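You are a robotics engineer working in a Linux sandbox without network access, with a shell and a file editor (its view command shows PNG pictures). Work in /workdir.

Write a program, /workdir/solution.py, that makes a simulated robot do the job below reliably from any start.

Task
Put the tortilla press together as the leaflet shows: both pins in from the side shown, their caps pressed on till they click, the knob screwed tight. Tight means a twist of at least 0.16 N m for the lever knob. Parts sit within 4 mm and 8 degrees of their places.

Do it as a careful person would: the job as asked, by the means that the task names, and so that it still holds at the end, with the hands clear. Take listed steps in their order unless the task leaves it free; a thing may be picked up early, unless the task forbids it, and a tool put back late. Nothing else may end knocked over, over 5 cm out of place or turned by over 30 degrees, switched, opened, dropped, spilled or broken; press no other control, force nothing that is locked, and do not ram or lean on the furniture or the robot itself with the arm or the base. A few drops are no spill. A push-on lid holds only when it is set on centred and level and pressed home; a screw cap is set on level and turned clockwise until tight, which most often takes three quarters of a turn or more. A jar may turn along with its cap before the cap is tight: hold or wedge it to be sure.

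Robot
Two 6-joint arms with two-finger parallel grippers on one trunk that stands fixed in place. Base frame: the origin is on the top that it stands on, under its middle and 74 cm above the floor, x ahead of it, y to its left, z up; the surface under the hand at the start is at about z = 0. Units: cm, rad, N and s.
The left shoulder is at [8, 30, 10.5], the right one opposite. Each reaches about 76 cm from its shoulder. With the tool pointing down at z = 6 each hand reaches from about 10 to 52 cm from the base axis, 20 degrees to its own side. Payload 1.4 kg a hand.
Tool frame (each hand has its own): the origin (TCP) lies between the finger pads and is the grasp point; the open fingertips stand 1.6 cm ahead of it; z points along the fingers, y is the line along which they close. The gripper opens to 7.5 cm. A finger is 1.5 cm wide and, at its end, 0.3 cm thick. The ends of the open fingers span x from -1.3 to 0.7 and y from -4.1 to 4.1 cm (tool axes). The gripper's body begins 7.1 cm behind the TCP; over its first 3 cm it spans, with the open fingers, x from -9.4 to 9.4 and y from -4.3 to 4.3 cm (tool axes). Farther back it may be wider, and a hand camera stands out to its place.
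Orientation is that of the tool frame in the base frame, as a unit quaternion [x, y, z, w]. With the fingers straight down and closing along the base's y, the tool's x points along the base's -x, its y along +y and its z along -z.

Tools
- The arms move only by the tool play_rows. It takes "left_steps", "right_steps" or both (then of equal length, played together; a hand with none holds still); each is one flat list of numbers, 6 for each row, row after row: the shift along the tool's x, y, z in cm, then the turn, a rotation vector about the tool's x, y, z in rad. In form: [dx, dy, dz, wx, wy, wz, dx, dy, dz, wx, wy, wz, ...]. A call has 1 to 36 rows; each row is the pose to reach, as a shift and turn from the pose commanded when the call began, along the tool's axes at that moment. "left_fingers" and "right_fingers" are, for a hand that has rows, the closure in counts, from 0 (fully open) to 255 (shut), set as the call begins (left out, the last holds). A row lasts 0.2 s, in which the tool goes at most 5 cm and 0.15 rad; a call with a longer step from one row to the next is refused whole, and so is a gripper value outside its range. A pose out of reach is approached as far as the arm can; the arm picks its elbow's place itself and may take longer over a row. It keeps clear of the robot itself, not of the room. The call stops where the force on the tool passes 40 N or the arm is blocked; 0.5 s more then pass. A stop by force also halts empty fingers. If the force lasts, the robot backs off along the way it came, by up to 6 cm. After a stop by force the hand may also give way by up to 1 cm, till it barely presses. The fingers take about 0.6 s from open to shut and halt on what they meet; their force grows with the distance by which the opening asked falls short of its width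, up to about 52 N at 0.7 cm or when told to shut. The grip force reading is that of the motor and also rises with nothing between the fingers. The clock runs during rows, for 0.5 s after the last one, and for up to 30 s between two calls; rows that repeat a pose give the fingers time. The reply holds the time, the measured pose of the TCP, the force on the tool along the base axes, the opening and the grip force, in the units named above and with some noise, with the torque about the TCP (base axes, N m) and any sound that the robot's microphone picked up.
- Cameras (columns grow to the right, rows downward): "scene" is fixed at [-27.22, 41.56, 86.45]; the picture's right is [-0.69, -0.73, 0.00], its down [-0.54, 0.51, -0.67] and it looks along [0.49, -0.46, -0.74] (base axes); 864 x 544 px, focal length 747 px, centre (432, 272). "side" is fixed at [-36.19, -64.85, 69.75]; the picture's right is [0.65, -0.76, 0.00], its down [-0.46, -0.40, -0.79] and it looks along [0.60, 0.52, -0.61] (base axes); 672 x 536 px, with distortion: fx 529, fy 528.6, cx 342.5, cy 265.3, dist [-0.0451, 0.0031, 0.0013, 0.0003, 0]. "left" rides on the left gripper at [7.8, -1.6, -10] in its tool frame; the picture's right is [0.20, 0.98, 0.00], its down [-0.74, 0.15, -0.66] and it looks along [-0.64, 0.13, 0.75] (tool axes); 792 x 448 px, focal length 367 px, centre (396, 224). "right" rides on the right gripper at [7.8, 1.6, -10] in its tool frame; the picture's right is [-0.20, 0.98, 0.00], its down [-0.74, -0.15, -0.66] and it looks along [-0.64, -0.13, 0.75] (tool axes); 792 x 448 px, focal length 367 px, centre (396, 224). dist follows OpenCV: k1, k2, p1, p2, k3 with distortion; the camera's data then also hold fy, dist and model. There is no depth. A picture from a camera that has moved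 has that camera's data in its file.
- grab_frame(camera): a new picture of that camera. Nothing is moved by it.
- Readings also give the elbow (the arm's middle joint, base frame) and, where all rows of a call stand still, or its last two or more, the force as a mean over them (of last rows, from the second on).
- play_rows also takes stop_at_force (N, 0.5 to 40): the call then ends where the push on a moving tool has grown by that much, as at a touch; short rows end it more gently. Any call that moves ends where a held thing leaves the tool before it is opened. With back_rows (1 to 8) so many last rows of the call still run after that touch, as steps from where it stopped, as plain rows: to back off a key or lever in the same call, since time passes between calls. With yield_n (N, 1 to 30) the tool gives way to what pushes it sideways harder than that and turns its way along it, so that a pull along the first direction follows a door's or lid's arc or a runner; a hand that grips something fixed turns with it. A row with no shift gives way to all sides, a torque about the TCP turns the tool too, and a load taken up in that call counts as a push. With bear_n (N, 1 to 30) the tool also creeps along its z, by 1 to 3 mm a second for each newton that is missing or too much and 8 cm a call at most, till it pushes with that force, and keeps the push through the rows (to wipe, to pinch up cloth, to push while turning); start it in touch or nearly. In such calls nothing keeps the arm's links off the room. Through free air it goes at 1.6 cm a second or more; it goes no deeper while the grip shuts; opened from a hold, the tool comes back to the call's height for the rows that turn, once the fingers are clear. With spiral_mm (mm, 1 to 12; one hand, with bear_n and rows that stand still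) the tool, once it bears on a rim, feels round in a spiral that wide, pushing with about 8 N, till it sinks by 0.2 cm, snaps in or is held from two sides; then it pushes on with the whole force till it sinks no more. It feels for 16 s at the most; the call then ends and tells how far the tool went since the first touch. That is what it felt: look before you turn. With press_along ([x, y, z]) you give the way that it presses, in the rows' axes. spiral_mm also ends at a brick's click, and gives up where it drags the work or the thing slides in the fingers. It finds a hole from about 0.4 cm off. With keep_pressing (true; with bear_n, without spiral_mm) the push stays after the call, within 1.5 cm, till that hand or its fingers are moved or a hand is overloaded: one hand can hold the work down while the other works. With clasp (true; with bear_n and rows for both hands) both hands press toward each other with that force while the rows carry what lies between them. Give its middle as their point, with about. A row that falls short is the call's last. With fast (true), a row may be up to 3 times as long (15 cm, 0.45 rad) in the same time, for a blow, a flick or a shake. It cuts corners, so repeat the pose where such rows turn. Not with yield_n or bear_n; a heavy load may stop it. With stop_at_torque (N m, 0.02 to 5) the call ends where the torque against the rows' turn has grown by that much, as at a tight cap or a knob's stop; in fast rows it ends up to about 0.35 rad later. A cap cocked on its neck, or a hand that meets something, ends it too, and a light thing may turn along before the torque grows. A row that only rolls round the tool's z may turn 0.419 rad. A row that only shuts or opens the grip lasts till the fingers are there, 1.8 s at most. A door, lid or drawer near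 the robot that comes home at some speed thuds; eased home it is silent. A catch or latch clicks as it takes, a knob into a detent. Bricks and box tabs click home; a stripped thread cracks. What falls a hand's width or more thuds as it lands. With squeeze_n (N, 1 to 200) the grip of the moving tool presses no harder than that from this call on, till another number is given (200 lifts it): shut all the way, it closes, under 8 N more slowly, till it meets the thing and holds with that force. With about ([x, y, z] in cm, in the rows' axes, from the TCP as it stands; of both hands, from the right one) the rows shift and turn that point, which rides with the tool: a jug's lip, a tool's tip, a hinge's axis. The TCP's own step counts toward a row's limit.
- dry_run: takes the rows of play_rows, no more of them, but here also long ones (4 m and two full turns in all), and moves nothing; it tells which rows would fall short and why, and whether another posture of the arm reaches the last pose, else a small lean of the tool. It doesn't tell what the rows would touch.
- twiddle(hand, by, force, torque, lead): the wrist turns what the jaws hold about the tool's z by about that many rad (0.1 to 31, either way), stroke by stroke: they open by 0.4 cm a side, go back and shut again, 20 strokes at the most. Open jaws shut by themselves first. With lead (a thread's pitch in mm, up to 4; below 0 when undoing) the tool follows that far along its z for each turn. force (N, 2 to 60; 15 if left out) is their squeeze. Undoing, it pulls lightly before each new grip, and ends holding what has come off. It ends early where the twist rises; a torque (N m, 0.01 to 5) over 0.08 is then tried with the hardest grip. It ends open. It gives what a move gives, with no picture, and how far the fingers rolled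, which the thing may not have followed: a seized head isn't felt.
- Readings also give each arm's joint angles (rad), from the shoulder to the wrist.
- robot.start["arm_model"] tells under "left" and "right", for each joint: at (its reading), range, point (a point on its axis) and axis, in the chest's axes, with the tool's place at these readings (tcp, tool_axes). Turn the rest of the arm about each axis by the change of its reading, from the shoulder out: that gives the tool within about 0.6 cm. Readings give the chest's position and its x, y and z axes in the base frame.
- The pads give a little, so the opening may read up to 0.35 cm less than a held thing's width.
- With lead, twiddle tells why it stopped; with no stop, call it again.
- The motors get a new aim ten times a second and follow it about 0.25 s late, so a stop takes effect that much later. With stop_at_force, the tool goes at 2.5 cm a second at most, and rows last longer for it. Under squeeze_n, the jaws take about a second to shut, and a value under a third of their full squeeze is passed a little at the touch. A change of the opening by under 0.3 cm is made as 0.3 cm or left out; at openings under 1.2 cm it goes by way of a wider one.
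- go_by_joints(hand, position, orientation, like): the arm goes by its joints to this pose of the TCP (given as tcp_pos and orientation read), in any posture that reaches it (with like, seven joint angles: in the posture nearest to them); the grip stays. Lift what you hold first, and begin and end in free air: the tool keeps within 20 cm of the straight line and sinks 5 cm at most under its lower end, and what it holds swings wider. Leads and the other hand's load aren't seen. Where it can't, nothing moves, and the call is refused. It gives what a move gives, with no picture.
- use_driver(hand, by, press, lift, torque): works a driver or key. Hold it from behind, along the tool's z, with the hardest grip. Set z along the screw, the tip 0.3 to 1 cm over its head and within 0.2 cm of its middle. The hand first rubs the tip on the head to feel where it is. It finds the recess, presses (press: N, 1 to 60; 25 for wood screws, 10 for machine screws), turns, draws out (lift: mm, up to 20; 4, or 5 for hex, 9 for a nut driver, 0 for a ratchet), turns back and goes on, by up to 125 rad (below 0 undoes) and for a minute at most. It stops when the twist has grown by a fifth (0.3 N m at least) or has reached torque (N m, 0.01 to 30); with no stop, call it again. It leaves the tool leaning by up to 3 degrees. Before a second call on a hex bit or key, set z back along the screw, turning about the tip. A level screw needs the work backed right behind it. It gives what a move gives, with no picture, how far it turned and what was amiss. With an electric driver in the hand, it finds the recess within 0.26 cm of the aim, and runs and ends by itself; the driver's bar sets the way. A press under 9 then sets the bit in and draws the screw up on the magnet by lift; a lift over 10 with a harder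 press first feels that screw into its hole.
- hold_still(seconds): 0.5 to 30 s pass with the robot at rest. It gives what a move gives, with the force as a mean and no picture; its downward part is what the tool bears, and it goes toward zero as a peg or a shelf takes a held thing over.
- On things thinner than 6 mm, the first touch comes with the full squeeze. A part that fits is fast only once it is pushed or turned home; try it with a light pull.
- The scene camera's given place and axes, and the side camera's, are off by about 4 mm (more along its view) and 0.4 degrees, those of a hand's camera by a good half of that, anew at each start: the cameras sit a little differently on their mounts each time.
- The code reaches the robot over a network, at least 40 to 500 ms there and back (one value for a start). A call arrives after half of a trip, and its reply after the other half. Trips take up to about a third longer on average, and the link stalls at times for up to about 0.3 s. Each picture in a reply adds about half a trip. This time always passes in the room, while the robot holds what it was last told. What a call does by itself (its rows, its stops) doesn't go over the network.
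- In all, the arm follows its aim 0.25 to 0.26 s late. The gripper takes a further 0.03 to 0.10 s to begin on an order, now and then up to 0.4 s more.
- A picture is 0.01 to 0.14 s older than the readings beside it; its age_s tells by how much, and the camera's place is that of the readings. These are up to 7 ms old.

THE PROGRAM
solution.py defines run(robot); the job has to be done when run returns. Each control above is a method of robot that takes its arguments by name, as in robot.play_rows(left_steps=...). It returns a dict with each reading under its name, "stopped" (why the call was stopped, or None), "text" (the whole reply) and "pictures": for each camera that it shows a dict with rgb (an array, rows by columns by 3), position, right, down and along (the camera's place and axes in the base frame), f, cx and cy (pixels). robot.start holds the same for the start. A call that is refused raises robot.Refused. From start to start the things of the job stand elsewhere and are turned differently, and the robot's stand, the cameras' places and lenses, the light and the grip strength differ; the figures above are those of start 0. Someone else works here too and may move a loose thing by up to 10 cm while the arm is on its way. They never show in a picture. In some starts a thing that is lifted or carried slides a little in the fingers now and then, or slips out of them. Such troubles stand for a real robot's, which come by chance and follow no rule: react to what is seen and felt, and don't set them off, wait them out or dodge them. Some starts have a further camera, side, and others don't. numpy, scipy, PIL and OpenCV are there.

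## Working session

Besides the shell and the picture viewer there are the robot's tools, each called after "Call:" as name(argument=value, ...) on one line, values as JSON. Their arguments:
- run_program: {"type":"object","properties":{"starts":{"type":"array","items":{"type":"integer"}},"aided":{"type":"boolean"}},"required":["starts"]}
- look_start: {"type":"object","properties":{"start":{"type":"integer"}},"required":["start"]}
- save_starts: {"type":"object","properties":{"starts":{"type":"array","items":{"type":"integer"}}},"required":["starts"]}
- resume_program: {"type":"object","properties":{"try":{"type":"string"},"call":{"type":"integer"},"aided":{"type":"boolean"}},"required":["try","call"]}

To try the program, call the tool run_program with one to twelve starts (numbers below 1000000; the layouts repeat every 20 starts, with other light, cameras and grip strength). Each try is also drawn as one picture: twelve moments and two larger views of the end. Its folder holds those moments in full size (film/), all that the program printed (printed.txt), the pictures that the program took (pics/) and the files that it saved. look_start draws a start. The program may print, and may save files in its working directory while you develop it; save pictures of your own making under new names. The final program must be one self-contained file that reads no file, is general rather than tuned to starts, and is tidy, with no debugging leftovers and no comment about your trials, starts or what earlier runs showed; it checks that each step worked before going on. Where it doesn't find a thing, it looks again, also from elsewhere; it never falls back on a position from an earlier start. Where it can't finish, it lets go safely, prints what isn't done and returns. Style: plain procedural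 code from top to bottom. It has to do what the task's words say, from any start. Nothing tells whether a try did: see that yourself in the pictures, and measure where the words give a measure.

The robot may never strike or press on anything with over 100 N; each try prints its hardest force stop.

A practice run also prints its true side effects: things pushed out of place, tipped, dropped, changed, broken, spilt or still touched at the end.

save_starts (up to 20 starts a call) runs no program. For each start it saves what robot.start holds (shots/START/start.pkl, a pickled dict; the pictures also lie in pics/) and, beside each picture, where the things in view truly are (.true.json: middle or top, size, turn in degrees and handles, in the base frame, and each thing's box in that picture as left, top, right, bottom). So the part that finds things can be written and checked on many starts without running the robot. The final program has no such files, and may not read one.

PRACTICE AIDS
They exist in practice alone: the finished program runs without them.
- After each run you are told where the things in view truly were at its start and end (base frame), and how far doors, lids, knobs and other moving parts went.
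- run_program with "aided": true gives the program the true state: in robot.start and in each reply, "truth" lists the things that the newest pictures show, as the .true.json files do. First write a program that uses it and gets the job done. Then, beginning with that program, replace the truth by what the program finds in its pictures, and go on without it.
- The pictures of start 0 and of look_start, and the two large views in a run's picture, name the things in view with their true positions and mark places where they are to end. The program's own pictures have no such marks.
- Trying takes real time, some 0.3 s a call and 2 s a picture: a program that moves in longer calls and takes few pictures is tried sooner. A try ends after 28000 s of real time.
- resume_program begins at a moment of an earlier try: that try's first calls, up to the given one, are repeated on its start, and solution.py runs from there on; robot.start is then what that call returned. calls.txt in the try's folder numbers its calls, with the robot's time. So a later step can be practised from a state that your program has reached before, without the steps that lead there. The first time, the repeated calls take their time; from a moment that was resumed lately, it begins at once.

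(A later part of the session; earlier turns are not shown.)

```bash
cd /workdir; cat src/d_motion.py
```

```text
# ---------------------------------------------------------------- keeping clear

BERTH = 1.2  # extra room between one arm and the thick parts of the other


def rim_distance(points):
    """How far points are from the nearest tray rim, seen from above."""
    return np.min([np.abs((np.abs(apply(inv(T), points)[..., :2]) - TRAY_HALF).max(-1) + 0.6) - 0.6
                   for T in S['trays'].values()], 0)


def room_distance(points):
    """How far points are from the table, the trays, the trunk, and the room kept free round the trays for what stands there."""
    x, y, z = np.moveaxis(points, -1, 0)
    left, right = [S['trays'][hand][:2, 3] for hand in HANDS]
    beyond = np.maximum(y - left[1], right[1] - y) - TRAY_HALF[1]
    far = max(left[0], right[0]) + TRAY_HALF[0]
    return np.min([z - TRAY_FLOOR, np.maximum(rim_distance(points), z - 1.6),
                   np.maximum(2.5 - beyond, z - 7.5), np.maximum(7 - beyond, z - 12.5),
                   np.maximum((far + 0.5 * z - x) / 1.12, np.abs(y - (left[1] + right[1]) / 2) - 23),
                   np.hypot(x + 0.3 * np.maximum(z - 8, 0), y) - np.where(z < 10, 5.5, 3.5)], 0)


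def things_distance(points, ignore=()):
    d = np.full(len(points), 20.)
    for name in S['things']:
        if name not in ignore:
            local = apply(inv(place(name)), points)
            corners = MODELS[kind(name)]['edges'][:, :3]
            near = (np.maximum(corners.min(0) - local, local - corners.max(0)) < 10).all(1)
            if near.any():
                d[near] = np.minimum(d[near], distance_to(MODELS[kind(name)], local[near]))
    return d


def between(a, b):
    """The least gap between each ball of a and the balls of b."""
    return (norm(a[..., None, :3] - b[..., None, :, :3], axis=-1) - b[..., None, :, 3]).min(-1) - a[..., 3]


def claimed(hand):
    """The balls round an arm where it is and where it is about to go."""
    return body_balls(hand, [true_joints(hand)] + S[hand]['ahead'], gap(hand)).reshape(-1, 4)


def clearance(hand, joints, opening, ignore=()):
    """The room left round an arm for each row of true joint angles. Fingers and load may come 1 cm nearer than the rest."""
    held = held_by(hand)
    balls = body_balls(hand, joints, opening)
    wrist, shoulder = [balls[:, k, :2] - balls[:, -1, :2] for k in (17, -2)]
    room = np.minimum(between(balls[:, HAND_BALLS], balls[:, SHOULDER_BALLS]).min(1), (wrist * unit(shoulder)).sum(1) - 8)
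    allowance = np.zeros(balls.shape[1])
    allowance[FINGER_BALLS], allowance[SHOULDER_BALLS] = 1, 9
    if held and held not in ignore:
        points = MODELS[kind(held)]['edges'][:, :3]
        points = apply(relative(held, hand), points[::len(points) // 40 + 1])
        cargo = apply(chain(hand, joints)[0], points)
        balls = np.hstack([balls, np.pad(cargo, ((0, 0), (0, 0), (0, 1)))])
        allowance = np.r_[allowance, np.ones(len(points))]
    things = things_distance(balls[..., :3].reshape(-1, 3), (held, *ignore)).reshape(balls.shape[:2])
    fixed = np.minimum(room_distance(balls[..., :3]), things) - balls[..., 3] + allowance
    if OTHER[hand] not in ignore:
        other = claimed(OTHER[hand])
        fixed = np.min([fixed, between(balls, other) - BERTH * (balls[..., 3] > 3), between(balls, other[other[:, 3] > 3]) - BERTH], 0)
    return np.minimum(room, fixed.min(1))


def can_be_at(hand, T, opening, ignore=(), margin=0.1):
    """Whether a hand reaches a pose and has room there, once the other arm is out of the way."""
    q, spare = solve_arm(hand, T)
    return spare > margin and clearance(hand, [q], opening, (OTHER[hand], *ignore))[0] > 0.7


# ---------------------------------------------------------------- moving

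STIFFNESS = np.array([8000, 8000, 8000, 1000, 1000, 1000.])  # of the joints, N cm a rad
STICTION = np.array([6, 10, 12, 7, 4, 4]) / 1000             # rad
DOWN = frame(R=np.diag([-1., 1, -1]))


def take_in(reply):
    """Note a reply's readings, and whether a click was heard."""
    S['reply'] = reply
    S['clicked'] |= any(line.startswith('heard') and ('snap' in line or 'click' in line) for line in reply['text'].split('\n'))
    for hand in HANDS:
        note_joints(hand, tool_reading(reply, hand))
    return reply


def lose(name, words):
    """Forget a thing that has fallen, but for the spot where the search for it will begin."""
    T = place(name)
    S['lost'][name] = lying(kind(name), *apply(T, MIDDLE[kind(name)])[:2], heading(T))
    del S['things'][name]
    raise RuntimeError(f'the {kind(name)} {words}')


def check_grips():
    for hand in HANDS:
        name = held_by(hand)
        if name and gap(hand) < 0.5 * WIDTH[kind(name)]:
            lose(name, f'slipped out of the {hand} hand')


def play(paths, **options):
    """Lead one or both hands through lists of poses as they are read. False if that was cut short."""
    n = max(map(len, paths.values()))
    for first in range(0, n, 20):
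        part = {hand: [poses[k * len(poses) // n] for k in range(first, min(n, first + 20))] for hand, poses in paths.items()}
        steps = {hand + '_steps': [float(v) for T in poses for v in diff(np.eye(4), inv(S[hand]['command']) @ T)]
                 for hand, poses in part.items()}
        reply = take_in(S['robot'].play_rows(**steps, **options))
        cut = reply['stopped'] or 'out of reach' in reply['text']
        for hand, poses in part.items():
            S[hand]['command'] = tool_reading(reply, hand) if cut else poses[-1]
        trace('play', part, options, reply)
        if cut:
            take_in(S['robot'].hold_still(seconds=0.5))
        check_grips()
        if cut:
            return False
    return True


def rows(hand, stations, pace=4.):
    """Rows of at most pace cm from the commanded pose through a list of true joint angles."""
    q = solve_arm(hand, S[hand]['command'], S[hand]['q'])[0]
    q, poses = q + joint_errors(hand, q, S['x']), [S[hand]['command']]
    for goal in stations:
        n, longest = 0, 2
        while longest > 1:
            n = max(n + 1, int(n * longest))
            leg = [as_read(hand, step) for step in np.linspace(q, goal, n + 1)[1:]]
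            longest = max(max(norm(d[:3]) / pace, norm(d[3:]) / 0.14) for d in map(diff, poses[-1:] + leg, leg))
        q, poses = goal, poses + leg
    return poses[1:]


def joints_at(hand, T):
    q, margin = solve_arm(hand, T, S[hand]['q'])
    if margin < -0.06:
        raise RuntimeError(f'the {hand} hand cannot reach')
    return q


def straight(hand, T):
    """Joint angles along the straight line from where the tool is to T."""
    here = tool_pose(hand)
    d = diff(here, T)
    n = int(max(norm(d[:3]) / 3, norm(d[3:]) / 0.13)) + 1
    return [joints_at(hand, moved(here, d * (k + 1) / n)) for k in range(n)]


def glide(hand, T, pace=1.5, **options):
    return play({hand: rows(hand, straight(hand, T), pace)}, **options)


def dither(q):
    """A fading tremble about q that frees the joints from their friction."""
    return [q + a * STICTION for a in (1, 1, -0.75, -0.75, 0.5, 0.5, -0.25, -0.25, 0)]


def creep(hand, *stations):
    """Go slowly through joint angles that may lie beyond a touch, trembling at each."""
    return play({hand: rows(hand, [q for station in stations for q in dither(station)], 0.4)})


def settle(hand, T, tolerance=0.1, pace=1.5):
    """Bring the tool to T through free air, and take out what it rests off its command."""
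    for k in range(4):
        stations = straight(hand, T)
        if not play({hand: rows(hand, stations + dither(stations[-1]), pace)}):
            return False
        miss = diff(tool_pose(hand), T)
        trace('settle', hand, miss)
        if norm(miss[:3]) > 2:
            return False
        miss = norm(miss * [1, 1, 1, 5, 5, 5])
        command = S[hand]['command']
        S[hand]['command'] = moved(command, np.clip(miss / 0.2, 0.3, 1) * diff(command, tool_reading(S['reply'], hand)))
        if miss < tolerance:
            break
    return miss < 0.3


def pushing(hand, T, point, force):
    """The joint angles to command so that the springy arm, held up at T, pushes on a point without tilting."""
    q = joints_at(hand, T)
    _, axes, points = chain(hand, q)
    return q + np.cross(axes, point - points) @ force / STIFFNESS


def relax(*hands):
    """Command the hands to where they are, so that they stop pushing."""
    play({hand: rows(hand, [true_joints(hand)], 1.5) for hand in hands})


def fingers(hand, opening):
    return {hand + '_fingers': int(round(255 * (1 - opening / 7.5)))}


def set_fingers(hand, opening, **options):
    play({hand: [S[hand]['command']] * 3}, **fingers(hand, opening), **options)


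def raised(hand, q, z):
    T = chain(hand, q)[0]
    limits = S[hand]['range']
    return np.clip(solve_arm(hand, shift(z=max(0, z - T[2, 3])) @ T, q)[0], np.minimum(q, limits[:, 0] + 0.1),
                   np.maximum(q, limits[:, 1] - 0.1))


def route(hand, goal, opening):
    """Stations in joint angles that lead to goal clear of everything, or None: direct, raised, or found by random trees."""
    start, limits, rng = true_joints(hand), S[hand]['range'], S['rng']
    ends = clearance(hand, [start, goal], opening) - 0.4

    def free(*stations):
        joints = np.vstack([np.linspace(a, b, int(np.abs(b - a).max() / 0.04) + 2) for a, b in zip(stations, stations[1:])])
        needed = np.min([end + 8 * np.abs(joints - q)[:, :5].max(1) for end, q in zip(ends, (start, goal))], 0)
        return (clearance(hand, joints, opening) > np.minimum(needed, 2.5)).all()

    if free(start, goal):
        return [goal]
    for z in (9, 12, 15, 19):
        stations = [raised(hand, start, z), raised(hand, goal, z), goal]
        if free(start, *stations):
            return stations
    trees = [[start]], [[goal]]
    for k in range(300):
        path = trees[k % 2][rng.integers(len(trees[k % 2]))]
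        q = np.clip(path[-1] + rng.normal(0, 0.25, 6) - (0, 0.1, 0, 0, 0, 0), limits[:, 0] + 0.1, limits[:, 1] - 0.1)
        if -1.2 < q[0] < 1.6 and q[2] > 0.8 and 0.6 < q[4] < 2.5 and free(path[-1], q):
            trees[k % 2].append(path + [q])
            meeting = min(trees[1 - k % 2], key=lambda other: norm((other[-1] - q)[:4]))
            if free(q, meeting[-1]):
                stations = (path + [q] + meeting[::-1])[::1 - 2 * (k % 2)]
                for j in range(len(stations) - 2, 0, -1):
                    if free(stations[j - 1], stations[j + 1]):
                        del stations[j]
                return stations[1:]
    return None


def go_to(hand, goal, opening):
    """Take a free way to joint angles. Empty fingers go to an opening: before the way if narrower, after it if wider."""
    before = gap(hand)
    opening = before if opening is None else opening
    stations = clearance(hand, [goal], opening)[0] > 0.4 and route(hand, goal, min(before, opening))
    if not stations:
        return False
    if opening < before - 0.3:
        set_fingers(hand, opening)
    if not play({hand: rows(hand, [q for q in stations for _ in range(2)][:-1], 3 if held_by(hand) else 4.8)}):
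        return False
    reading = tool_reading(S['reply'], hand)
    if norm(diff(S[hand]['command'], reading)[:3]) > 0.5:
        S[hand]['command'] = reading
    if opening > before + 0.3:
        set_fingers(hand, opening)
    return True


def idle(hand):
    return not held_by(hand) and not S[hand]['ahead']


def travel(hand, T, opening=None, ask=True):
    """Go to T by a free way, asking the other hand to make room if need be."""
    goal, margin = solve_arm(hand, T)
    for _ in range(3 * (margin > 0)):
        if go_to(hand, goal, opening):
            return
        if ask and idle(OTHER[hand]):
            park(OTHER[hand])
    raise RuntimeError(f'the {hand} hand found no free way')


def approach(hand, poses, opening=None):
    """Travel to the first pose, where the hand is clear of the work, and keep the room for the others free."""
    withdraw(hand)
    joints = [solve_arm(hand, T)[0] for T in poses]
    if between(body_balls(hand, joints, gap(hand)), claimed(OTHER[hand])).min() < 3 and idle(OTHER[hand]):
        park(OTHER[hand])
    travel(hand, poses[0], opening)
    S[hand]['ahead'] = joints


def withdraw(hand):
    """Go straight back to where the last approach ended."""
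    joints, S[hand]['ahead'] = S[hand]['ahead'], []
    if joints:
        glide(hand, chain(hand, joints[0])[0], 1)


def park(hand):
    """Take a hand out of the other one's way, to hang over its own side."""
    if abs(tool_pose(hand)[1, 3]) < 27 or tool_pose(hand)[2, 3] < 9:
        travel(hand, shift(30, SIDE[hand] * 31, 16) @ DOWN @ turn(y=-15), ask=False)


# ---------------------------------------------------------------- looking

def landmarks(name, near=None, within=4.):
    """Some points on a thing, all over it or near a place."""
    points = apply(place(name), MODELS[kind(name)]['edges'][:, :3])
    if near is not None:
        points = points[norm(points - near, axis=1) < within]
    return points[::len(points) // 16 + 1]


def view_costs(hand, joints, marks, side, distance, opening):
    """How badly each posture serves to see marks ({thing: points}) from a side and a distance, and the room it lacks."""
    points, owners = np.vstack(list(marks.values())), np.repeat(list(marks), [len(p) for p in marks.values()])
    tools, camera = chain(hand, joints)[0], mount(hand)
    eyes, local = (tools @ camera)[:, :3, 3], apply(inv(tools), points)
    seen = apply(inv(camera), local)
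    angles = np.arctan2(seen[..., :2], seen[..., 2:])
    outside = np.maximum(np.abs(angles) - (0.72, 0.45), 0).sum(2)
    lost = hidden(model(*map(hull, finger_pieces(opening))), camera[:3, 3], local.reshape(-1, 3))
    starts, ends = np.repeat(eyes, len(points), 0), np.tile(points, (len(eyes), 1))
    for name in S['things']:
        back = inv(place(name))
        lost |= hidden(MODELS[kind(name)], apply(back, starts), apply(back, ends)) & np.tile(owners != name, len(eyes))
    for *centre, r in body_balls(OTHER[hand], true_joints(OTHER[hand]), gap(OTHER[hand]))[HAND_BALLS]:
        along = np.clip(((centre - starts) * (ends - starts)).sum(1) / ((ends - starts) ** 2).sum(1), 0, 1)
        lost |= norm(starts + along[:, None] * (ends - starts) - centre, axis=1) < 0.9 * r
    lost = lost.reshape(outside.shape) | (outside > 0) | (angles[..., 1] > 0.3)
    sights = eyes - points.mean(0)
    ranges = norm(sights, axis=1) / distance
    lack = np.maximum(np.maximum(3.3 - clearance(hand, joints, opening), (9 if opening > 7 else 6) - tools[:, 2, 3]), 0)
    cost = 2 * np.maximum(ranges, ranges ** -3) + (np.arccos(0.9999 * unit(sights) @ unit(side)) / 0.6) ** 2
    cost += 5 * (lost + outside).mean(1) + 0.7 * angles[..., 0].mean(1) ** 2 + lack
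    return cost + 1.5 * (1 + tools[:, 2, 2]) ** 2 + 0.15 * norm(joints - true_joints(hand), axis=1), lack


def viewpoint(hand, marks, *wishes):
    """True joint angles for a good view, bred from random postures; None if none has room."""
    rng, errors = S['rng'], joint_errors(hand, S[hand]['q'], S['x'])
    low = np.maximum(S[hand]['range'][:, 0] + errors + 0.12, (-1, -9, 0.85, -9, 0.7, -9))
    high = np.minimum(S[hand]['range'][:, 1] + errors - 0.12, (1.45, 9, 9, 9, 2.4, 9))
    out = np.vstack(list(marks.values())).mean(0) - S[hand]['point'][0]
    facing = np.arctan2(out[1], out[0]) * S[hand]['axis'][0][2]
    best = rng.normal((facing, 0.1, 1.8, 1, 1.57, 0), (0.4, 0.4, 0.4, 0.3, 0.3, 1.3), (500, 6))
    for step in (0, 0.2, 0.14, 0.08, 0.04):
        joints = np.repeat(best, 500 // len(best), 0)
        joints = np.clip(joints + rng.normal(0, step, (500, 6)) * (0.6, 0.7, 0.7, 1, 1, 2), low, high)
        cost, lack = view_costs(hand, joints, marks, *wishes)
        best = joints[np.argsort(cost)[:25]]
    k = np.argmin(cost + 99 * (lack > 0.3))
    return joints[k] if lack[k] <= 0.3 else None


def view(hand, marks, side, distance, opening=1.3):
    """Take a picture of marks with an empty hand's camera."""
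    for _ in range(3):
        goal = viewpoint(hand, marks, side, distance, opening)
        if goal is not None and go_to(hand, goal, opening):
            pic = snap(hand)
            if gap(hand) > 7.45:
                observe_fingers(pic)
            return pic
    return None
```

```bash
cd /workdir; cat src/e_handling.py
```

```text
# ---------------------------------------------------------------- searching

USER = dict(base='right', plate='left', lever='right', pin='right', cap='left', knob='right')
VIEW_DISTANCE = dict(base=26, plate=23, lever=24, pin=17, cap=17, knob=18)


def overview():
    return [snap(camera) for camera in ('scene', 'side') if camera in S['cameras']]


def usual_area(what):
    """The middle and half size of the area where a kind of part is laid out."""
    if what == 'base':
        return np.mean([T[:2, 3] for T in S['trays'].values()], 0) - (3, 0), (18, 11)
    return S['trays'][USER[what]][:2, 3], TRAY_HALF


def new_fits(pic, name, centre, half):
    """Fits of a lying thing, but for those that only show another, known thing."""
    eye, fits = pic['pose'][:3, 3], []
    for score, T in search(pic, kind(name), centre, half):
        middle = apply(T, MIDDLE[kind(name)])
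        twins = [apply(place(other), MIDDLE[kind(name)]) for other in S['things'] if other != name and kind(other) == kind(name)]
        if all(norm(np.cross(twin - eye, unit(middle - eye))) > (1.3 if kind(name) == 'cap' else 3) for twin in twins):
            fits.append((score, T))
    return fits


def guesses(hand, name, last):
    """Poses to look for a thing at: where it was, what the fixed cameras show, then all over the table."""
    what = kind(name)
    centre, half = usual_area(what)
    if last is not None:
        yield last
    for area in ((centre, half), ((28, usual_area('base')[0][1]), (26, 48))):
        tried = []
        fits = [fit for pic in overview() for fit in new_fits(pic, name, *area)]
        for score, T in sorted(fits, key=lambda fit: -fit[0]):
            if score > 0.33 and len(tried) < 3 and all(norm(diff(T, other) * [1, 1, 1, 5, 5, 5 * (what in ('base', 'plate'))]) > 7 for other in tried):
                tried.append(T)
                yield T
    spots = list(itertools.product((14, 28, 42), usual_area('base')[0][1] + np.arange(-2.5, 2.6) * 15))
    for x, y in sorted(spots, key=lambda spot: norm(spot - (centre if last is None else last[:2, 3])))[:12]:
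        yield lying(what, x, y, 0)


def recognise(pic, name, guess):
    """Take the best fit of a lying thing round a guess, if there is a good one."""
    what, results, before = kind(name), [], (dict(S['things']), S['x'].copy(), S['P'].copy())
    for k, T in enumerate([guess] + [T for _, T in new_fits(pic, name, apply(guess, MIDDLE[what]), (10, 10))[:3]]):
        believe(name, 'table', T, (1.2, 1.2, 0.06), (0.3, 2 if what in ('pin', 'cap') else 0.3, 7))
        results.append((match(pic, name, new=True)[0], k, T))
    score, _, T = max(results)
    believe(name, 'table', T, (1.2, 1.2, 0.06), (0.3, 2 if what in ('pin', 'cap') else 0.3, 7))
    found = score > GOOD_FIT[what] + 0.07
    if found:
        correct(*match(pic, name)[1])
    else:
        S['things'], S['x'], S['P'] = before
    trace('observe', pic, name, score * found, 'new')
    return found


def tell_ends(hand, name):
    """Look at an end of a lying cap, and learn from the dark bore or its absence which way round it lies."""
    for end in (-1, 1):
        pic = view(hand, {name: landmarks(name)}, place(name)[:3, :3] @ (end, 0, 0.9), VIEW_DISTANCE['cap'], 7.5)
        if pic and observe(pic, name):
            T = inv(pic['pose']) @ place(name)
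            facing, ring = unit(inv(T)[:3, 3])[0], spokes(np.array([1., 0, 0]), 16)
            middle, rim = [colours_at(pic, T, np.vstack([r * ring for r in radii]) + (np.sign(facing) * CAP_HALF, 0, 0))[:, 0]
                           for radii in ((0.08, 0.2), (0.5, 0.6))]
            if abs(facing) > 0.4 and len(middle) + len(rim) > 56:
                trace('note', 'ends', facing, np.median(rim) - np.percentile(middle, 25))
                if (np.median(rim) - np.percentile(middle, 25) > 0.2) != (facing > 0):
                    believe(name, 'table', level(place(name)) @ turn(z=180), (0.3, 0.3, 0.06), (0.3, 2, 4))
                return True
    return False


def find(hand, name):
    """Look for a lying thing until a hand's camera shows it."""
    what = kind(name)
    last = level(place(name)) if name in S['things'] else S['lost'].get(name)
    for guess in guesses(hand, name, last):
        marks = apply(guess, MODELS[what]['edges'][::len(MODELS[what]['edges']) // 12, :3])
        ring = apply(guess, MIDDLE[what]) + 4 * spokes(np.array([0, 0, 1.]), 8)
        pic = view(hand, {name: np.vstack([marks, ring])}, (-0.3, 0.35 * SIDE[hand] * (what == 'base'), 1), VIEW_DISTANCE[what], 7.5)
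        if pic and recognise(pic, name, guess) and (what != 'cap' or tell_ends(hand, name)):
            return
    raise RuntimeError(f'the {what} was not found')


def look_at_base(hand, side):
    pic = 'base' in S['things'] and view(hand, {'base': landmarks('base')}, side, VIEW_DISTANCE['base'], 7.5)
    return bool(pic) and observe(pic, 'base')


def survey():
    """Find the trays and the large parts, and learn the arms' errors by looking at them from several sides."""
    if not find_trays(overview()):
        play({hand: rows(hand, [S[hand]['q'] + (0, -0.5, 0, -0.2, 0, 0)]) for hand in HANDS})
        if not find_trays(overview()):
            raise RuntimeError('the trays were not found')
    find('right', 'base')
    for hand, side in (('right', (0.6, -0.5, 1)), ('right', (-0.6, -1, 1)), ('left', (-0.3, 0.35, 1)), ('left', (0.6, 0.6, 1))):
        park(OTHER[hand])
        if not look_at_base(hand, side):
            find(hand, 'base')
    for name in ('plate', 'lever', 'knob'):
        find(USER[name], name)
    pic = snap('scene')
    for name in ('base', 'plate', 'lever'):
        score, update = match(pic, name)
        trace('observe', pic, name, score, False)
        if score:
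            correct(*update)
    find_trays(S['album'])


# ---------------------------------------------------------------- picking up and putting down

def gripping(point, yaw=0., roll=0., lean=0., pad=0.):
    """The tool's pose with a spot on its pads at a point: pointing down, then leant forward, rolled and yawed."""
    return shift(*point) @ turn(z=yaw) @ turn(x=roll) @ DOWN @ turn(y=-lean) @ shift(z=-pad)


ROLLS = (0, -12, 12, -24, 24)
GRIPS = dict(
    base=[gripping((x, 0, z - 0.2), yaw, 0, lean, 0.3) for lean in (10, 30, -10) for x, z in (LOW, TALL) for yaw in (0, 180)],
    plate=[gripping((-0.7, 0, 2.45), yaw, 0, lean, 0.7) for yaw in (0, 180) for lean in (0, 15)],
    lever=[gripping((-11.3, 0, 0), yaw, 0, lean, 0.95) for yaw in (0, 180) for lean in (0, 15)],
    pin=[gripping((-0.1, 0, 0), yaw, 0, lean, 0.95) for yaw in (0, -7, -14, 180) for lean in (15, 7, 0, -7)],
    cap=[gripping((-0.15, 0, 0), yaw, 0, lean, 1) for lean in (25, 15, 5, -5) for yaw in (0, 10)]
    + [gripping((-0.15, 0, 0), 180, 0, lean, 1) for lean in (15, 0)],
    knob=[gripping((0, 0, 2.45), yaw, 0, lean, 0.4) for lean in (10, 0, -10) for yaw in sorted(range(-150, 181, 30), key=abs)])


def wide(what):
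    """The opening with which a part is approached."""
    return min(7.5, WIDTH[what] + 2.6)


def resting(name):
    """A lying thing's pose; a round thing's is given with its z up, the knob's with no heading."""
    T = place(name)
    return frame(T[:3, 3]) if name == 'knob' else level(T) if kind(name) in ('pin', 'cap') else T


def usable_grips(hand, name, goals):
    """The grips with which a thing can be taken through all poses of one of the goals."""
    what = kind(name)
    grips = GRIPS[what][:4] if what == 'cap' else GRIPS[what]  # only a leaning hand leaves the other one room to press
    return [G for G in grips if any(all(can_be_at(hand, T @ G, WIDTH[what], THINGS) for T in goal) for goal in goals)]


def first_grip(hand, name, grips, *poses, margin=0.1):
    return next((G for G in grips if all(can_be_at(hand, T @ G, wide(kind(name)), [name], margin) for T in poses)), None)


def free_spots(name):
    """Poses in which a thing could lie clear of the rims and of the other things, the nearest first."""
    what, here = kind(name), apply(place(name), MIDDLE[kind(name)])
    points = MODELS[what]['edges'][::6, :3]
    for dx, dy in sorted(itertools.product(np.arange(-16, 17, 2), repeat=2), key=norm):
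        for a in sorted(range(-180, 180, 15), key=lambda a: abs(wrap(a - dict(pin=90, cap=-90).get(what, 0)))):
            T = lying(what, here[0] + dx, here[1] + dy, a)
            spread_out = apply(T, points)
            if rim_distance(spread_out).min() > 1.2 and room_distance(spread_out + (0, 0, 3)).min() > 1.5 \
                    and things_distance(spread_out, [name]).min() > 2:
                yield T


def grasp(hand, name, G):
    """Shut the fingers on a thing, looking at it on the way down."""
    what = kind(name)
    travel(hand, shift(z=5) @ resting(name) @ G, wide(what))
    for height in (2.2, 0):
        if not observe(snap(hand), name):
            glide(hand, shift(z=5 - 2 * height) @ tool_pose(hand))
            find(hand, name)
            raise RuntimeError(f'the {what} had moved')
        goal = shift(z=height) @ resting(name) @ G
        if not glide(hand, goal, stop_at_force=12) or not height and not settle(hand, goal, 0.13 if what in ('pin', 'cap') else 0.3):
            glide(hand, shift(z=5) @ goal)
            raise RuntimeError(f'the fingers met something at the {what}')
    set_fingers(hand, WIDTH[what] + 0.5)
    set_fingers(hand, 0, squeeze_n=200)
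    trace('grasp', hand, name, diff(inv(G), relative(name, hand)))
    if not -0.5 < gap(hand) - WIDTH[what] < 0.25:
        set_fingers(hand, wide(what))
        glide(hand, shift(z=5) @ tool_pose(hand))
        raise RuntimeError(f'the grip on the {what} failed')
    squared = inv(G) @ turn(z=wrap(2 * heading(G)) / 2)
    believe(name, hand, squared, (0.2, 0.03, 0.2), (0.5, 2.5, 0.5))


def let_go(hand, on='table', spare=2.):
    """Stop pushing, open the fingers and lift them off the thing, which then counts as lying on another."""
    name = held_by(hand)
    relax(hand)
    T = relative(name, on)
    if on == 'table':
        T = lying(kind(name), *apply(T, MIDDLE[kind(name)])[:2], heading(T))
    believe(name, on, T, *(((0.7, 0.7, 0.05), (0.3, 0.3, 4)) if on == 'table' else (0.2, 1.5)))
    set_fingers(hand, min(7.5, WIDTH[kind(name)] + spare))
    S[hand]['ahead'] = []
    glide(hand, shift(z=4) @ tool_pose(hand))


def holding(name, pose):
    """The tool's pose that puts the thing it holds at a pose."""
    return pose @ inv(relative(name, parent(name)))


def set_down(hand, pose):
    name = held_by(hand)
    travel(hand, holding(name, shift(z=3) @ pose))
    settle(hand, holding(name, shift(z=1) @ pose), 0.3)
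    glide(hand, holding(name, shift(z=-0.4) @ pose), 0.5)
    let_go(hand)


def lay_down(hand):
    """Put what a hand holds on a free spot on its own side."""
    name = held_by(hand)
    if name:
        park(hand)
        for T in free_spots(name):
            if all(can_be_at(hand, holding(name, shift(z=z) @ T), gap(hand) + 2, [name]) for z in (0, 4)):
                return set_down(hand, T)
        raise RuntimeError(f'there is no free spot for the {kind(name)}')


def pick_up(name, goals):
    """Lift a thing in a grip that suits one of the goals; where none can be had, lay it down better first."""
    hand = USER[kind(name)]
    if parent(name) == hand:
        return
    park(OTHER[hand])
    if name not in S['things']:
        find(hand, name)
    useful = usable_grips(hand, name, goals)
    if not useful:
        raise RuntimeError(f'the place for the {kind(name)} is out of reach')
    for _ in range(3):
        G, spot = first_grip(hand, name, useful, resting(name)), None
        if G is None:
            possible = [G for G in GRIPS[kind(name)] if first_grip(hand, name, [G], resting(name)) is not None]
            spots = (T for T in free_spots(name) if possible and first_grip(hand, name, useful, T, margin=0.25) is not None)
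            spot = next((T for T in spots if first_grip(hand, name, possible, T) is not None), None)
            if spot is None:
                raise RuntimeError(f'the {kind(name)} cannot be gripped where it lies')
            G = first_grip(hand, name, possible, spot)
        grasp(hand, name, G)
        glide(hand, shift(z=4.5) @ tool_pose(hand), 1)
        observe(snap(hand), name)
        if spot is None:
            return
        set_down(hand, spot)
    raise RuntimeError(f'the {kind(name)} could not be turned to a good grip')
```

```bash
cd /workdir; cat src/f_steps.py
```

```text
# ---------------------------------------------------------------- the base

WORK_X = 27.5


def base_way(sense):
    """Poses through which the base slides, turning one way or the other, to where both hands can work on it."""
    T, middle = place('base'), usual_area('base')[0][1]
    free = (S['trays']['left'][1, 3] - S['trays']['right'][1, 3]) / 2 - TRAY_HALF[1] - 2
    start, way = np.array([T[0, 3], T[1, 3], sense * (sense * heading(T) % 360)]), []
    for t in np.linspace(0, 1, 25):
        x, y, a = start + (np.array([WORK_X, 0, 0]) - start) * [min(1, 2 * t), t, t]
        spare = np.clip(free - max(8.25, 12 * abs(np.sin(np.radians(a))) + 2.6 * abs(np.cos(np.radians(a)))), 0, 5)
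        way.append(shift(x, y + min(1, 4 * t) * (np.clip(y, middle - spare, middle + spare) - y)) @ turn(z=a))
    return way


def set_out_base(limits=(3, 8.5, 6.5, 8)):
    """Slide the base by a hinge to between the hands, until the tall hinge is the far one, as in the leaflet."""
    for _ in range(4):
        x, y, _ = place('base')[:3, 3]
        if (np.abs([x - WORK_X, y, y - usual_area('base')[0][1], heading(place('base'))]) < limits).all():
            return
        for hand in HANDS:
            lay_down(hand)
        plans = []
        for sense, hand, (k, G) in itertools.product((1, -1), HANDS, enumerate(GRIPS['base'])):
            way, turning = base_way(sense), sense * heading(place('base')) % 360
            if turning < 220 and all(can_be_at(hand, shift(z=z) @ way[0] @ G, 7.5, ('base', 'plate', 'lever')) for z in (0, 5)):
                way = list(itertools.takewhile(lambda T: all(can_be_at(hand, shift(z=z) @ T @ G, 7.5, THINGS) for z in (0, 4)), way))
                plans.append(((25 - len(way)) * 10 + turning / 10 + k, sense, hand, k, way))
        if not plans or len(min(plans)[4]) < 4:
            raise RuntimeError('the base is out of reach')
        _, _, hand, k, way = min(plans)
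        G = GRIPS['base'][k]
        park(OTHER[hand])
        grasp(hand, 'base', G)
        stations = [solve_arm(hand, T @ G)[0] for T in way[1:]]
        if play({hand: rows(hand, stations + stations[-1:], 1)}):
            beyond, margin = solve_arm(hand, moved(way[-1] @ G, diff(tool_pose(hand), way[-1] @ G) * (0.8, 0.8, 0, 0, 0, 0.8)))
            if margin > 0 and norm(beyond - stations[-1]) < 0.4:
                play({hand: rows(hand, [beyond, beyond], 1)})
        let_go(hand, spare=3)
        if not look_at_base(hand, (-0.2, 0.4 * SIDE[hand], 1)):
            find(hand, 'base')
    raise RuntimeError('the base did not come to its place')


# ---------------------------------------------------------------- the plate and the lever

SEAT = dict(plate=shift(-0.01, 0, 2.3), lever=shift(TALL[0], 0, TALL[1]) @ turn(y=-0.5))
KNUCKLE = dict(plate=(-10.2, 0, 1.05), lever=(0, 0, 0))
HINGE = {'plate': LOW, 'pin 1': LOW, 'cap 1': LOW, 'lever': TALL, 'pin 2': TALL, 'cap 2': TALL}


def on_axis(name, y=0.):
    """A point on the axis of a part's hinge, in the base's axes."""
    return np.array([HINGE[name][0], y, HINGE[name][1]])


def knuckle_miss(name):
    return apply(relative(name, 'base'), KNUCKLE[name]) - on_axis(name)


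def watch(hand, names, near=None, side=None, distance=15):
    """Observe things with a hand's camera; given a spot and a side in the base's axes, go and look from there."""
    if near is None:
        pic = snap(hand)
    else:
        marks = {name: landmarks(name, apply(place('base'), near), 8 if kind(name) == 'pin' else 4.5) for name in names}
        pic = view(hand, marks, place('base')[:3, :3] @ side, distance)
    return bool(pic) and all([observe(pic, name) for name in names])


def inspect(hand, names, near, sides, views=2):
    """Watch things from one side after the other, till enough views have shown them all."""
    good, k = 0, ARM_SLOT[OTHER[hand]] + PLAY
    S['P'][k, k] += 2 * ARM_SIGMA[PLAY] ** 2  # these views are to count more than the other hand's own
    for side in sides:
        good += watch(hand, names, near, side)
        if good == views:
            break
    if not good:
        raise RuntimeError(f'the {kind(names[-1])} and the base were not seen together')


def check_base(hand, T):
    """See from above a pose beside the base that the base is still there."""
    travel(hand, chain(hand, raised(hand, solve_arm(hand, T)[0], 10.5))[0])
    if not watch(hand, ['base']) and not look_at_base(OTHER[hand], (0, -0.6 * SIDE[hand], 1)):
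        raise RuntimeError('the base had moved')


def lower_knuckle(hand, name):
    """Lower a held part till its knuckle lies between the lugs and against the wall behind them."""
    helper, outward, high = OTHER[hand], np.sign(HINGE[name][0]), 6.5 if name == 'plate' else 4.5

    def aim(x, y, z):
        return holding(name, place('base') @ shift(x * outward, y, z) @ SEAT[name])

    approach(hand, [aim(-0.4, 0, high), aim(0, 0, 0)])
    watch(hand, [name])
    inspect(helper, ['base', name], on_axis(name) + (0, 0, 3), [(0.3 * outward, SIDE[helper], 1), (0, 0, 1)], 1)
    settle(hand, aim(-0.4, 0, 3), 0.2)
    inspect(helper, ['base', name], on_axis(name) + (0, 0, 1.5), [(outward, 0, 0.9), (0, 0.5 * SIDE[helper], 1)], 1)
    drift = 0
    for y in (0, 0, 0.12, -0.12, 0.24, -0.24):
        y -= drift
        settle(hand, aim(-0.4, y, 2.6), 0.08)
        creep(hand, *[joints_at(hand, aim(-0.4, y, z)) for z in (2.3, 1.9, 1.3)])
        drift = np.clip(knuckle_miss(name)[1] - y, -0.15, 0.15)
        trace('note', 'knuckle', y, knuckle_miss(name))
        watch(hand, [name])
        watch(helper, ['base', name])
        trace('note', 'knuckle', y, knuckle_miss(name))
        if knuckle_miss(name)[2] < 1.6:
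            break
    else:
        raise RuntimeError(f'the {name} did not go between the lugs')
    creep(hand, *[joints_at(hand, aim(x, y, z)) for x, z in ((-0.3, 0.15), (0.6, 0.05), (0.6, -0.3))])
    doubt('base', (0.1, 0.1, 0), (0, 0, 0.5))


def knuckle_seated(name):
    """Whether a part that was let go lies on its seat. If it isn't seen there, it is looked for close by."""
    helper, outward = OTHER[USER[name]], np.sign(HINGE[name][0])
    for doubts in (((0.25, 0.2, 0.1), (0.4, 0.5, 1.2)), (0.8, 4)):
        believe(name, 'base', SEAT[name], *doubts)
        if any(watch(helper, ['base', name], on_axis(name), (x, 0.7 * SIDE[helper], 1)) for x in (0.2 * outward, -0.5)):
            trace('note', 'seated', knuckle_miss(name))
            return knuckle_miss(name)[0] * outward > -0.2 and knuckle_miss(name)[2] < 0.5
    lose(name, 'is not on the base')


def fit_hinged(name):
    if parent(name) == 'base' and knuckle_seated(name):
        return
    pick_up(name, [[place('base') @ shift(z=z) @ SEAT[name] for z in (0, 4.5)]])
    lower_knuckle(USER[name], name)
    let_go(USER[name], 'base')
    if not knuckle_seated(name):
        raise RuntimeError(f'the {name} is not in line with its hinge')


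# ---------------------------------------------------------------- the pins

PIN_HOME = PIN_TIP - HEAD  # how far a pin's tip is past the first lug's face when its head touches that
FEELING = np.array([(0, 0)] + [(r * np.cos(a), r * np.sin(a)) for r, n in ((1, 6), (2, 10))
                               for a in np.arange(n) * 2 * np.pi / n + np.pi / 2])


def pin_seat(name, depth=PIN_HOME, off=(0, 0)):
    """A pin's pose on the base with its tip so deep in the hinge."""
    return shift(*on_axis(name, depth - LUG_OUT - PIN_TIP) + (off[0], 0, off[1])) @ turn(z=90)


def pin_tip(name):
    """Where a pin's tip is from the mouth of its bore, in the base's axes."""
    return apply(relative(name, 'base'), (PIN_TIP, 0, 0)) - on_axis(name, -LUG_OUT)


def rolled(seats):
    return [[place('base') @ T @ turn(x=roll) for T in seats] for roll in ROLLS]


def best_roll(name, seats):
    """The turn of a held round part about its axis that leaves the arm's joints most room at some seats."""
    room = [min(0.45, *(solve_arm(parent(name), holding(name, T))[1] for T in poses)) for poses in rolled(seats)]
    return turn(x=ROLLS[np.argmax(np.array(room) - np.abs(ROLLS) / 200)])


def ease_grip(name):
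    """Let a pin that binds line itself up in its bore, and grip it anew. Gives how far it is off the axis."""
    relax('right')
    set_fingers('right', WIDTH['pin'] + 0.6)
    set_fingers('right', 0)
    head = relative(name, 'base')
    straightened = frame(head[:3, 3], rotm(np.cross(head[:3, 0], (0, 1, 0)) * (1, 0, 0)) @ head[:3, :3])
    believe(name, 'right', inv(tool_pose('right')) @ place('base') @ straightened, (0.1, 0.03, 0.1), (0.5, 1, 0.5))
    return pin_tip(name)[::2]


def fit_pin(name):
    """Line a pin up with its bore, feel for the mouth, and slide the pin as far in as the fingers allow."""
    seats = [pin_seat(name, -2), pin_seat(name, 5.5)]
    if parent(name) == 'base':
        return
    pick_up(name, rolled(seats))
    roll = best_roll(name, seats)

    def aim(depth, off=(0, 0)):
        return holding(name, place('base') @ pin_seat(name, depth, off) @ roll)

    check_base('right', aim(-2))
    approach('right', [aim(-2), aim(5.5), aim(5.5, (0, 4))])
    watch('right', ['base'])
    settle('right', aim(-1), 0.2)
    inward = -np.sign(HINGE[name][0])
    inspect('left', ['base', name], on_axis(name, -LUG_OUT), [(inward, 0.2, 0.7), (0, 0.5, 1), (-inward, 0.5, 1)])
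    for off in 0.14 * FEELING:
        settle('right', aim(-0.4, off), 0.08)
        creep('right', *[joints_at('right', aim(depth, off)) for depth in (0.15, 0.9)])
        trace('note', 'feel', np.array(off), pin_tip(name))
        if pin_tip(name)[1] > 0.5 and watch('left', ['base']) and pin_tip(name)[1] > 0.5:
            break
    else:
        raise RuntimeError('the pin did not find its bore')
    off, wiggles = pin_tip(name)[::2], 0
    while pin_tip(name)[1] < 4.85:
        depth = pin_tip(name)[1]
        T = aim(min(depth + 1.4, 5.6), off + 0.25 * FEELING[wiggles])
        creep('right', joints_at('right', T))
        seen = watch('left', ['base'])
        trace('note', 'push', wiggles, pin_tip(name), np.degrees(diff(aim(0), tool_pose('right'))[3:]))
        wiggles = wiggles + 1 if pin_tip(name)[1] < depth + 0.4 else 0
        if wiggles > 8 or not seen:
            raise RuntimeError('the pin stuck in its hinge')
        if wiggles == 1 and depth > 2:
            off = ease_grip(name)
    let_go('right', 'base', 1.4)
    believe(name, 'base', pin_seat(name, pin_tip(name)[1]), (0.3, 0.03, 0.03), 0.3)


BACKING = [shift(-HEAD - 0.15) @ turn(y=-tilt) @ gripping((0, 0, 0), yaw, pad=1.6)
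           for tilt in (50, 40) for yaw in (-90, 90, -70, 70, -110, 110)]


def push_pin_home(name):
    """Push on a pin's head with the tips of the shut right fingers, and stay there."""
    def room(B):
        poses = [place('base') @ pin_seat(name, depth) @ B for depth in (3, PIN_HOME)]
        to_left = between(body_balls('right', solve_arm('right', poses[1])[0], 0), claimed('left')).min()
        return min(to_left, 4) * all(can_be_at('right', T, 0, THINGS, 0.25) for T in poses)

    def aim(depth):
        return place('base') @ pin_seat(name, depth) @ backing

    backing, depth = max(BACKING, key=room), pin_tip(name)[1]
    if room(backing) < 2:
        raise RuntimeError("the pin's head is out of reach")
    approach('right', [shift(z=1.5) @ aim(depth - 2), aim(PIN_HOME)], 0)
    settle('right', aim(depth - 0.6), 0.2)
    creep('right', pushing('right', aim(PIN_HOME), aim(PIN_HOME)[:3, 3], 1.5 * place('base')[:3, 1]))
    short = diff(tool_pose('right'), aim(PIN_HOME))[:3] @ place('base')[:3, 1]
    trace('note', 'home', diff(aim(PIN_HOME), tool_pose('right')))
    believe(name, 'base', pin_seat(name, PIN_HOME - max(0, short)), (0.2, 0.03, 0.03), 0.3)
    if short > 0.7:
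        raise RuntimeError('the pin did not go home')


# ---------------------------------------------------------------- the caps

CAP_HOME = PIN_HOME - 2 * LUG_OUT


def cap_seat(name, depth, off=(0, 0)):
    """A cap's pose on the base with the pin's tip so deep in it."""
    return shift(*on_axis(name, PIN_HOME - LUG_OUT + CAP_HALF - depth) + (off[0], 0, off[1])) @ turn(z=-90)


def cap_depth(name):
    return cap_seat(name, 0)[1, 3] - relative(name, 'base')[1, 3]


def fit_cap(name):
    """Slide a cap onto its pin, and press both together between the hands till the cap clicks."""
    pin, seats = name.replace('cap', 'pin'), [cap_seat(name, -2), cap_seat(name, CAP_HOME)]
    if parent(name) == 'base':
        return
    pick_up(name, rolled(seats))
    roll = best_roll(name, seats)

    def aim(depth, off=(0, 0)):
        return holding(name, place('base') @ cap_seat(name, depth, off) @ roll)

    def press(depth, force):
        push, point = force * place('base')[:3, 1], place(name)[:3, 3]
        return play({'left': rows('left', [pushing('left', aim(depth, off), point, -push)], 1),
                     'right': rows('right', [pushing('right', backing, point, push)], 1)})

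    check_base('left', aim(-2))
    approach('left', [aim(-2), aim(CAP_HOME)])
    watch('left', [name, 'base'])
    settle('left', aim(-0.6), 0.2)
    watch('left', ['base', name])
    inward = -np.sign(HINGE[name][0])
    inspect('right', ['base', name], on_axis(name, LUG_OUT + 1), [(inward, -0.3, 0.7), (0, -0.5, 1), (-inward, -0.5, 1)])
    push_pin_home(pin)
    backing, S['clicked'] = tool_pose('right'), False
    for off in 0.16 * FEELING:
        settle('left', aim(-0.4, off), 0.08)
        creep('left', *[joints_at('left', aim(depth, off)) for depth in (0.15, 0.8, 1.5)])
        trace('note', 'cap', off, diff(cap_seat(name, 0) @ roll, relative(name, 'base')))
        if cap_depth(name) > 0.75 and norm((relative(name, 'base') - cap_seat(name, 0))[:3:2, 3]) < 0.6:
            break
        watch('left', [name])
    else:
        raise RuntimeError('the cap did not find its pin')
    for force in range(4, 25, 2):
        went_on = press(min(cap_depth(name), CAP_HOME), force)
        trace('note', 'press', force, diff(cap_seat(name, 0) @ roll, relative(name, 'base'))[:3], diff(backing, tool_pose('right'))[:3],
              S['reply']['left_contact_force'], S['reply']['right_contact_force'])
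        if S['clicked'] or not went_on or norm(diff(backing, tool_pose('right'))[:3]) > 1:
            break
    press(CAP_HOME if S['clicked'] else 0.8, 0)
    doubt('base', (0.15, 0.3, 0), (0, 0, 1))
    withdraw('right')
    if not S['clicked']:
        raise RuntimeError('the cap did not click')
    let_go('left', 'base', 1.4)
    believe(pin, 'base', pin_seat(pin), 0.03, 0.3)
    believe(name, 'base', cap_seat(name, CAP_HOME), 0.03, 0.3)
    inspect('left', ['base'], on_axis(name), [(0, 0.4, 1), (-0.6, 0.4, 1)], 1)


# ---------------------------------------------------------------- the knob

THREAD, PITCH = 0.75, 0.125  # the knob's way along the thread, in all and for a turn
TWIST = 0.3                  # N m beyond what free turning takes; 0.16 are asked for, and the reading is rough


def knob_seat(height, off=(0, 0)):
    return place('lever') @ shift(STUD + off[0], off[1], BOSS_TOP + height)


def knob_miss():
    return relative('knob', 'lever')[:3, 3] - (STUD, 0, BOSS_TOP)


def knob_grip(height, a):
    """The right tool's pose on the knob, at a heading."""
    return knob_seat(height) @ turn(z=a) @ GRIPS['knob'][0]


def look_at_knob():
    inspect('left', ['base', 'lever', 'knob'], apply(SEAT['lever'], (STUD, 0, 2)), [(-0.5, 1, 0.5), (1, 0.5, 0.5), (0.3, 1, 0.6)])


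def steady_press(headings):
    """Hold the press by the far cap with the left hand, well clear of the right hand's strokes."""
    swing = body_balls('right', [solve_arm('right', knob_grip(0, a))[0] for a in headings], wide('knob')).reshape(-1, 4)
    poses = [place('cap 2') @ turn(x=roll) @ G for G in GRIPS['cap'][:8:2] for roll in ROLLS]
    poses = [T for T in poses if all(can_be_at('left', shift(z=z) @ T, wide('cap'), THINGS) for z in (0, 4))]
    room = [min(5, between(body_balls('left', solve_arm('left', T)[0], wide('cap')), swing).min()) for T in poses]
    trace('note', 'steady', max(room, default=0))
    if max(room, default=0) < 1:
        raise RuntimeError('the press cannot be held')
    T, before = poses[np.argmax(room)], place('base')
    approach('left', [shift(z=4) @ T, T], wide('cap'))
    watch('left', ['base'])
    settle('left', place('base') @ inv(before) @ T, 0.2)
    set_fingers('left', WIDTH['cap'] + 0.5)
    set_fingers('left', WIDTH['cap'] - 0.35)


def stroke_headings():
    """The knob's headings, clockwise, through which the right hand can turn it in one stroke."""
    def possible(a):
        return all(can_be_at('right', knob_grip(z, a), wide('knob'), THINGS, 0.04) for z in (0, 2.5))

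    run = max((list(run) for good, run in itertools.groupby(np.arange(210, -70, -7.5), possible) if good), key=len, default=[])
    if len(run) < 8:
        raise RuntimeError('the place for the knob is out of reach')
    return run[max(1, (len(run) - 20) // 2):-1][:20]


def start_knob(headings):
    """Feel the stud's top with the knob's rim, then dab the knob down until it sinks below that."""
    pick_up('knob', [[knob_seat(0) @ turn(z=a)] for a in range(0, 360, 30)])
    facing = headings[0] + 180 - heading(inv(relative('knob', 'right')))

    def aim(height, off=(0, 0)):
        return holding('knob', knob_seat(height, off) @ turn(z=facing))

    def dab(off, height):
        settle('right', aim(height + 0.4, off), 0.08)
        creep('right', *[joints_at('right', aim(height - depth, off)) for depth in (0.05, 0.48)])
        trace('note', 'dab', np.array(off), knob_miss(), S['reply']['right_contact_force'])
        return tool_pose('right')[2, 3]

    approach('right', [aim(2.5), aim(0)])
    watch('right', ['knob', 'base', 'lever'])
    settle('right', aim(1.9), 0.2)
    look_at_knob()
    dab((0.75, 0), STUD_TOP - BOSS_TOP)
    top = knob_miss()[2]
    if abs(top - STUD_TOP + BOSS_TOP) < 0.35:
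        for off in 0.14 * FEELING:
            dab(off, top)
            before = knob_miss()[2]
            if before < top - 0.17:
                return
            watch('left', ['base', 'lever'])
            trace('truth', 'knob')
            top += knob_miss()[2] - before
    raise RuntimeError('the knob did not find its stud')


def shut_on_knob(squeeze):
    set_fingers('right', 0, squeeze_n=squeeze)
    if gap('right') < 1:
        lose('knob', 'came off its stud')


def take_knob(a):
    """Come down on the knob where it sits on its stud, and grip it lightly."""
    T = knob_grip(max(0, knob_miss()[2]), a)
    approach('right', [knob_grip(3.3, a), T], wide('knob'))
    if not settle('right', T, 0.2):
        raise RuntimeError('the fingers met something at the knob')
    shut_on_knob(15)


def shift_grip(headings, squeeze):
    """Open the fingers, swing them back round the knob to the first heading, and shut them."""
    set_fingers('right', WIDTH['knob'] + 1.8)
    now = headings[0] - 70 + wrap(heading(tool_pose('right')) - heading(knob_grip(0, headings[0] - 70)))
    stations = [solve_arm('right', knob_grip(knob_miss()[2], a))[0] for a in np.linspace(now, headings[0], 11)[1:]]
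    play({'right': rows('right', stations + stations[-1:])})
    shut_on_knob(squeeze)


def screw_knob(headings, G):
    """Turn the knob stroke by stroke in a light grip; where it resists, twist it on slowly in a hard one until it is tight."""
    free = [0.1]
    for _ in range(int(1.6 * 360 * THREAD / PITCH / (headings[0] - headings[-1]))):
        bearing = (inv(knob_seat(0)) @ tool_pose('right') @ inv(G))[2, 3] - 0.15
        stroke = [solve_arm('right', knob_seat(bearing) @ turn(z=a + 180 - heading(G)) @ G) for a in headings[1:]]
        stations = [q for q, _ in itertools.takewhile(lambda posture: posture[1] > 0, stroke)] or [true_joints('right')]
        went_on, G = play({'right': rows('right', stations)}, stop_at_torque=0.15), GRIPS['knob'][0]
        height = max(0, knob_miss()[2] - PITCH * (headings[0] - headings[-1]) / 360)
        believe('knob', 'lever', shift(STUD, 0, BOSS_TOP + height), (0.05, 0.05, 0.3), 1)
        trace('note', 'stroke', bearing, height, S['reply']['right_torque'][2])
        if went_on and S['reply']['right_torque'][2] < np.median(free) + 0.1:
            free.append(S['reply']['right_torque'][2])
        else:
            shift_grip(headings, 200)
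            for a in headings[0] - np.arange(2, 40, 2):
                play({'right': rows('right', [joints_at('right', knob_grip(height, a))])})
                trace('note', 'twist', a, S['reply']['right_torque'][2])
                if S['reply']['right_torque'][2] > np.median(free) + TWIST:
                    return
        shift_grip(headings, 15)
    raise RuntimeError('the knob did not get tight')


def expect_lever_straight():
    T = relative('lever', 'base')
    believe('lever', 'base', shift(T[0, 3], 0, T[2, 3]) @ turn(y=-np.degrees(T[2, 0])), (0.05, 0.2, 0.05), (0.3, 0.3, 1))


def centre_lever():
    """Lead the lever by the gripped knob to the middle of its sideways play."""
    expect_lever_straight()
    miss = diff(tool_pose('right') @ inv(GRIPS['knob'][0]), knob_seat(0))[:3] * (1, 1, 0)
    settle('right', moved(tool_pose('right'), np.r_[miss, 0, 0, miss @ place('base')[:3, 1] / STUD]), 0.15)


def fit_knob():
    headings = stroke_headings()
    if parent('knob') == 'lever':
        look_at_knob()
        take_knob(headings[0])
    else:
        start_knob(headings)
    steady_press(headings)
    G = inv(relative('knob', 'right'))
    believe('knob', 'lever', shift(STUD, 0, BOSS_TOP + np.clip(knob_miss()[2], 0, THREAD)), 0.05, 1)
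    expect_lever_straight()
    screw_knob(headings, G)
    relax('right')
    centre_lever()
    set_fingers('left', wide('cap'))
    withdraw('left')
    leave_knob()
    if knob_miss()[2] > 0.35:
        raise RuntimeError('the knob is not down on the lever')


def leave_knob():
    relax('right')
    set_fingers('right', wide('knob'))
    S['right']['ahead'] = []
    glide('right', shift(z=3) @ tool_pose('right'))
    look_at_knob()
    trace('note', 'knob', knob_miss(), relative('knob', 'base')[:3, 3])


def straighten_lever():
    """See that the lever lies along the middle of the press."""
    for _ in range(3):
        if abs(relative('knob', 'base')[1, 3]) < 0.22:
            return
        take_knob(stroke_headings()[0])
        centre_lever()
        leave_knob()
    raise RuntimeError('the lever lies askew')
```

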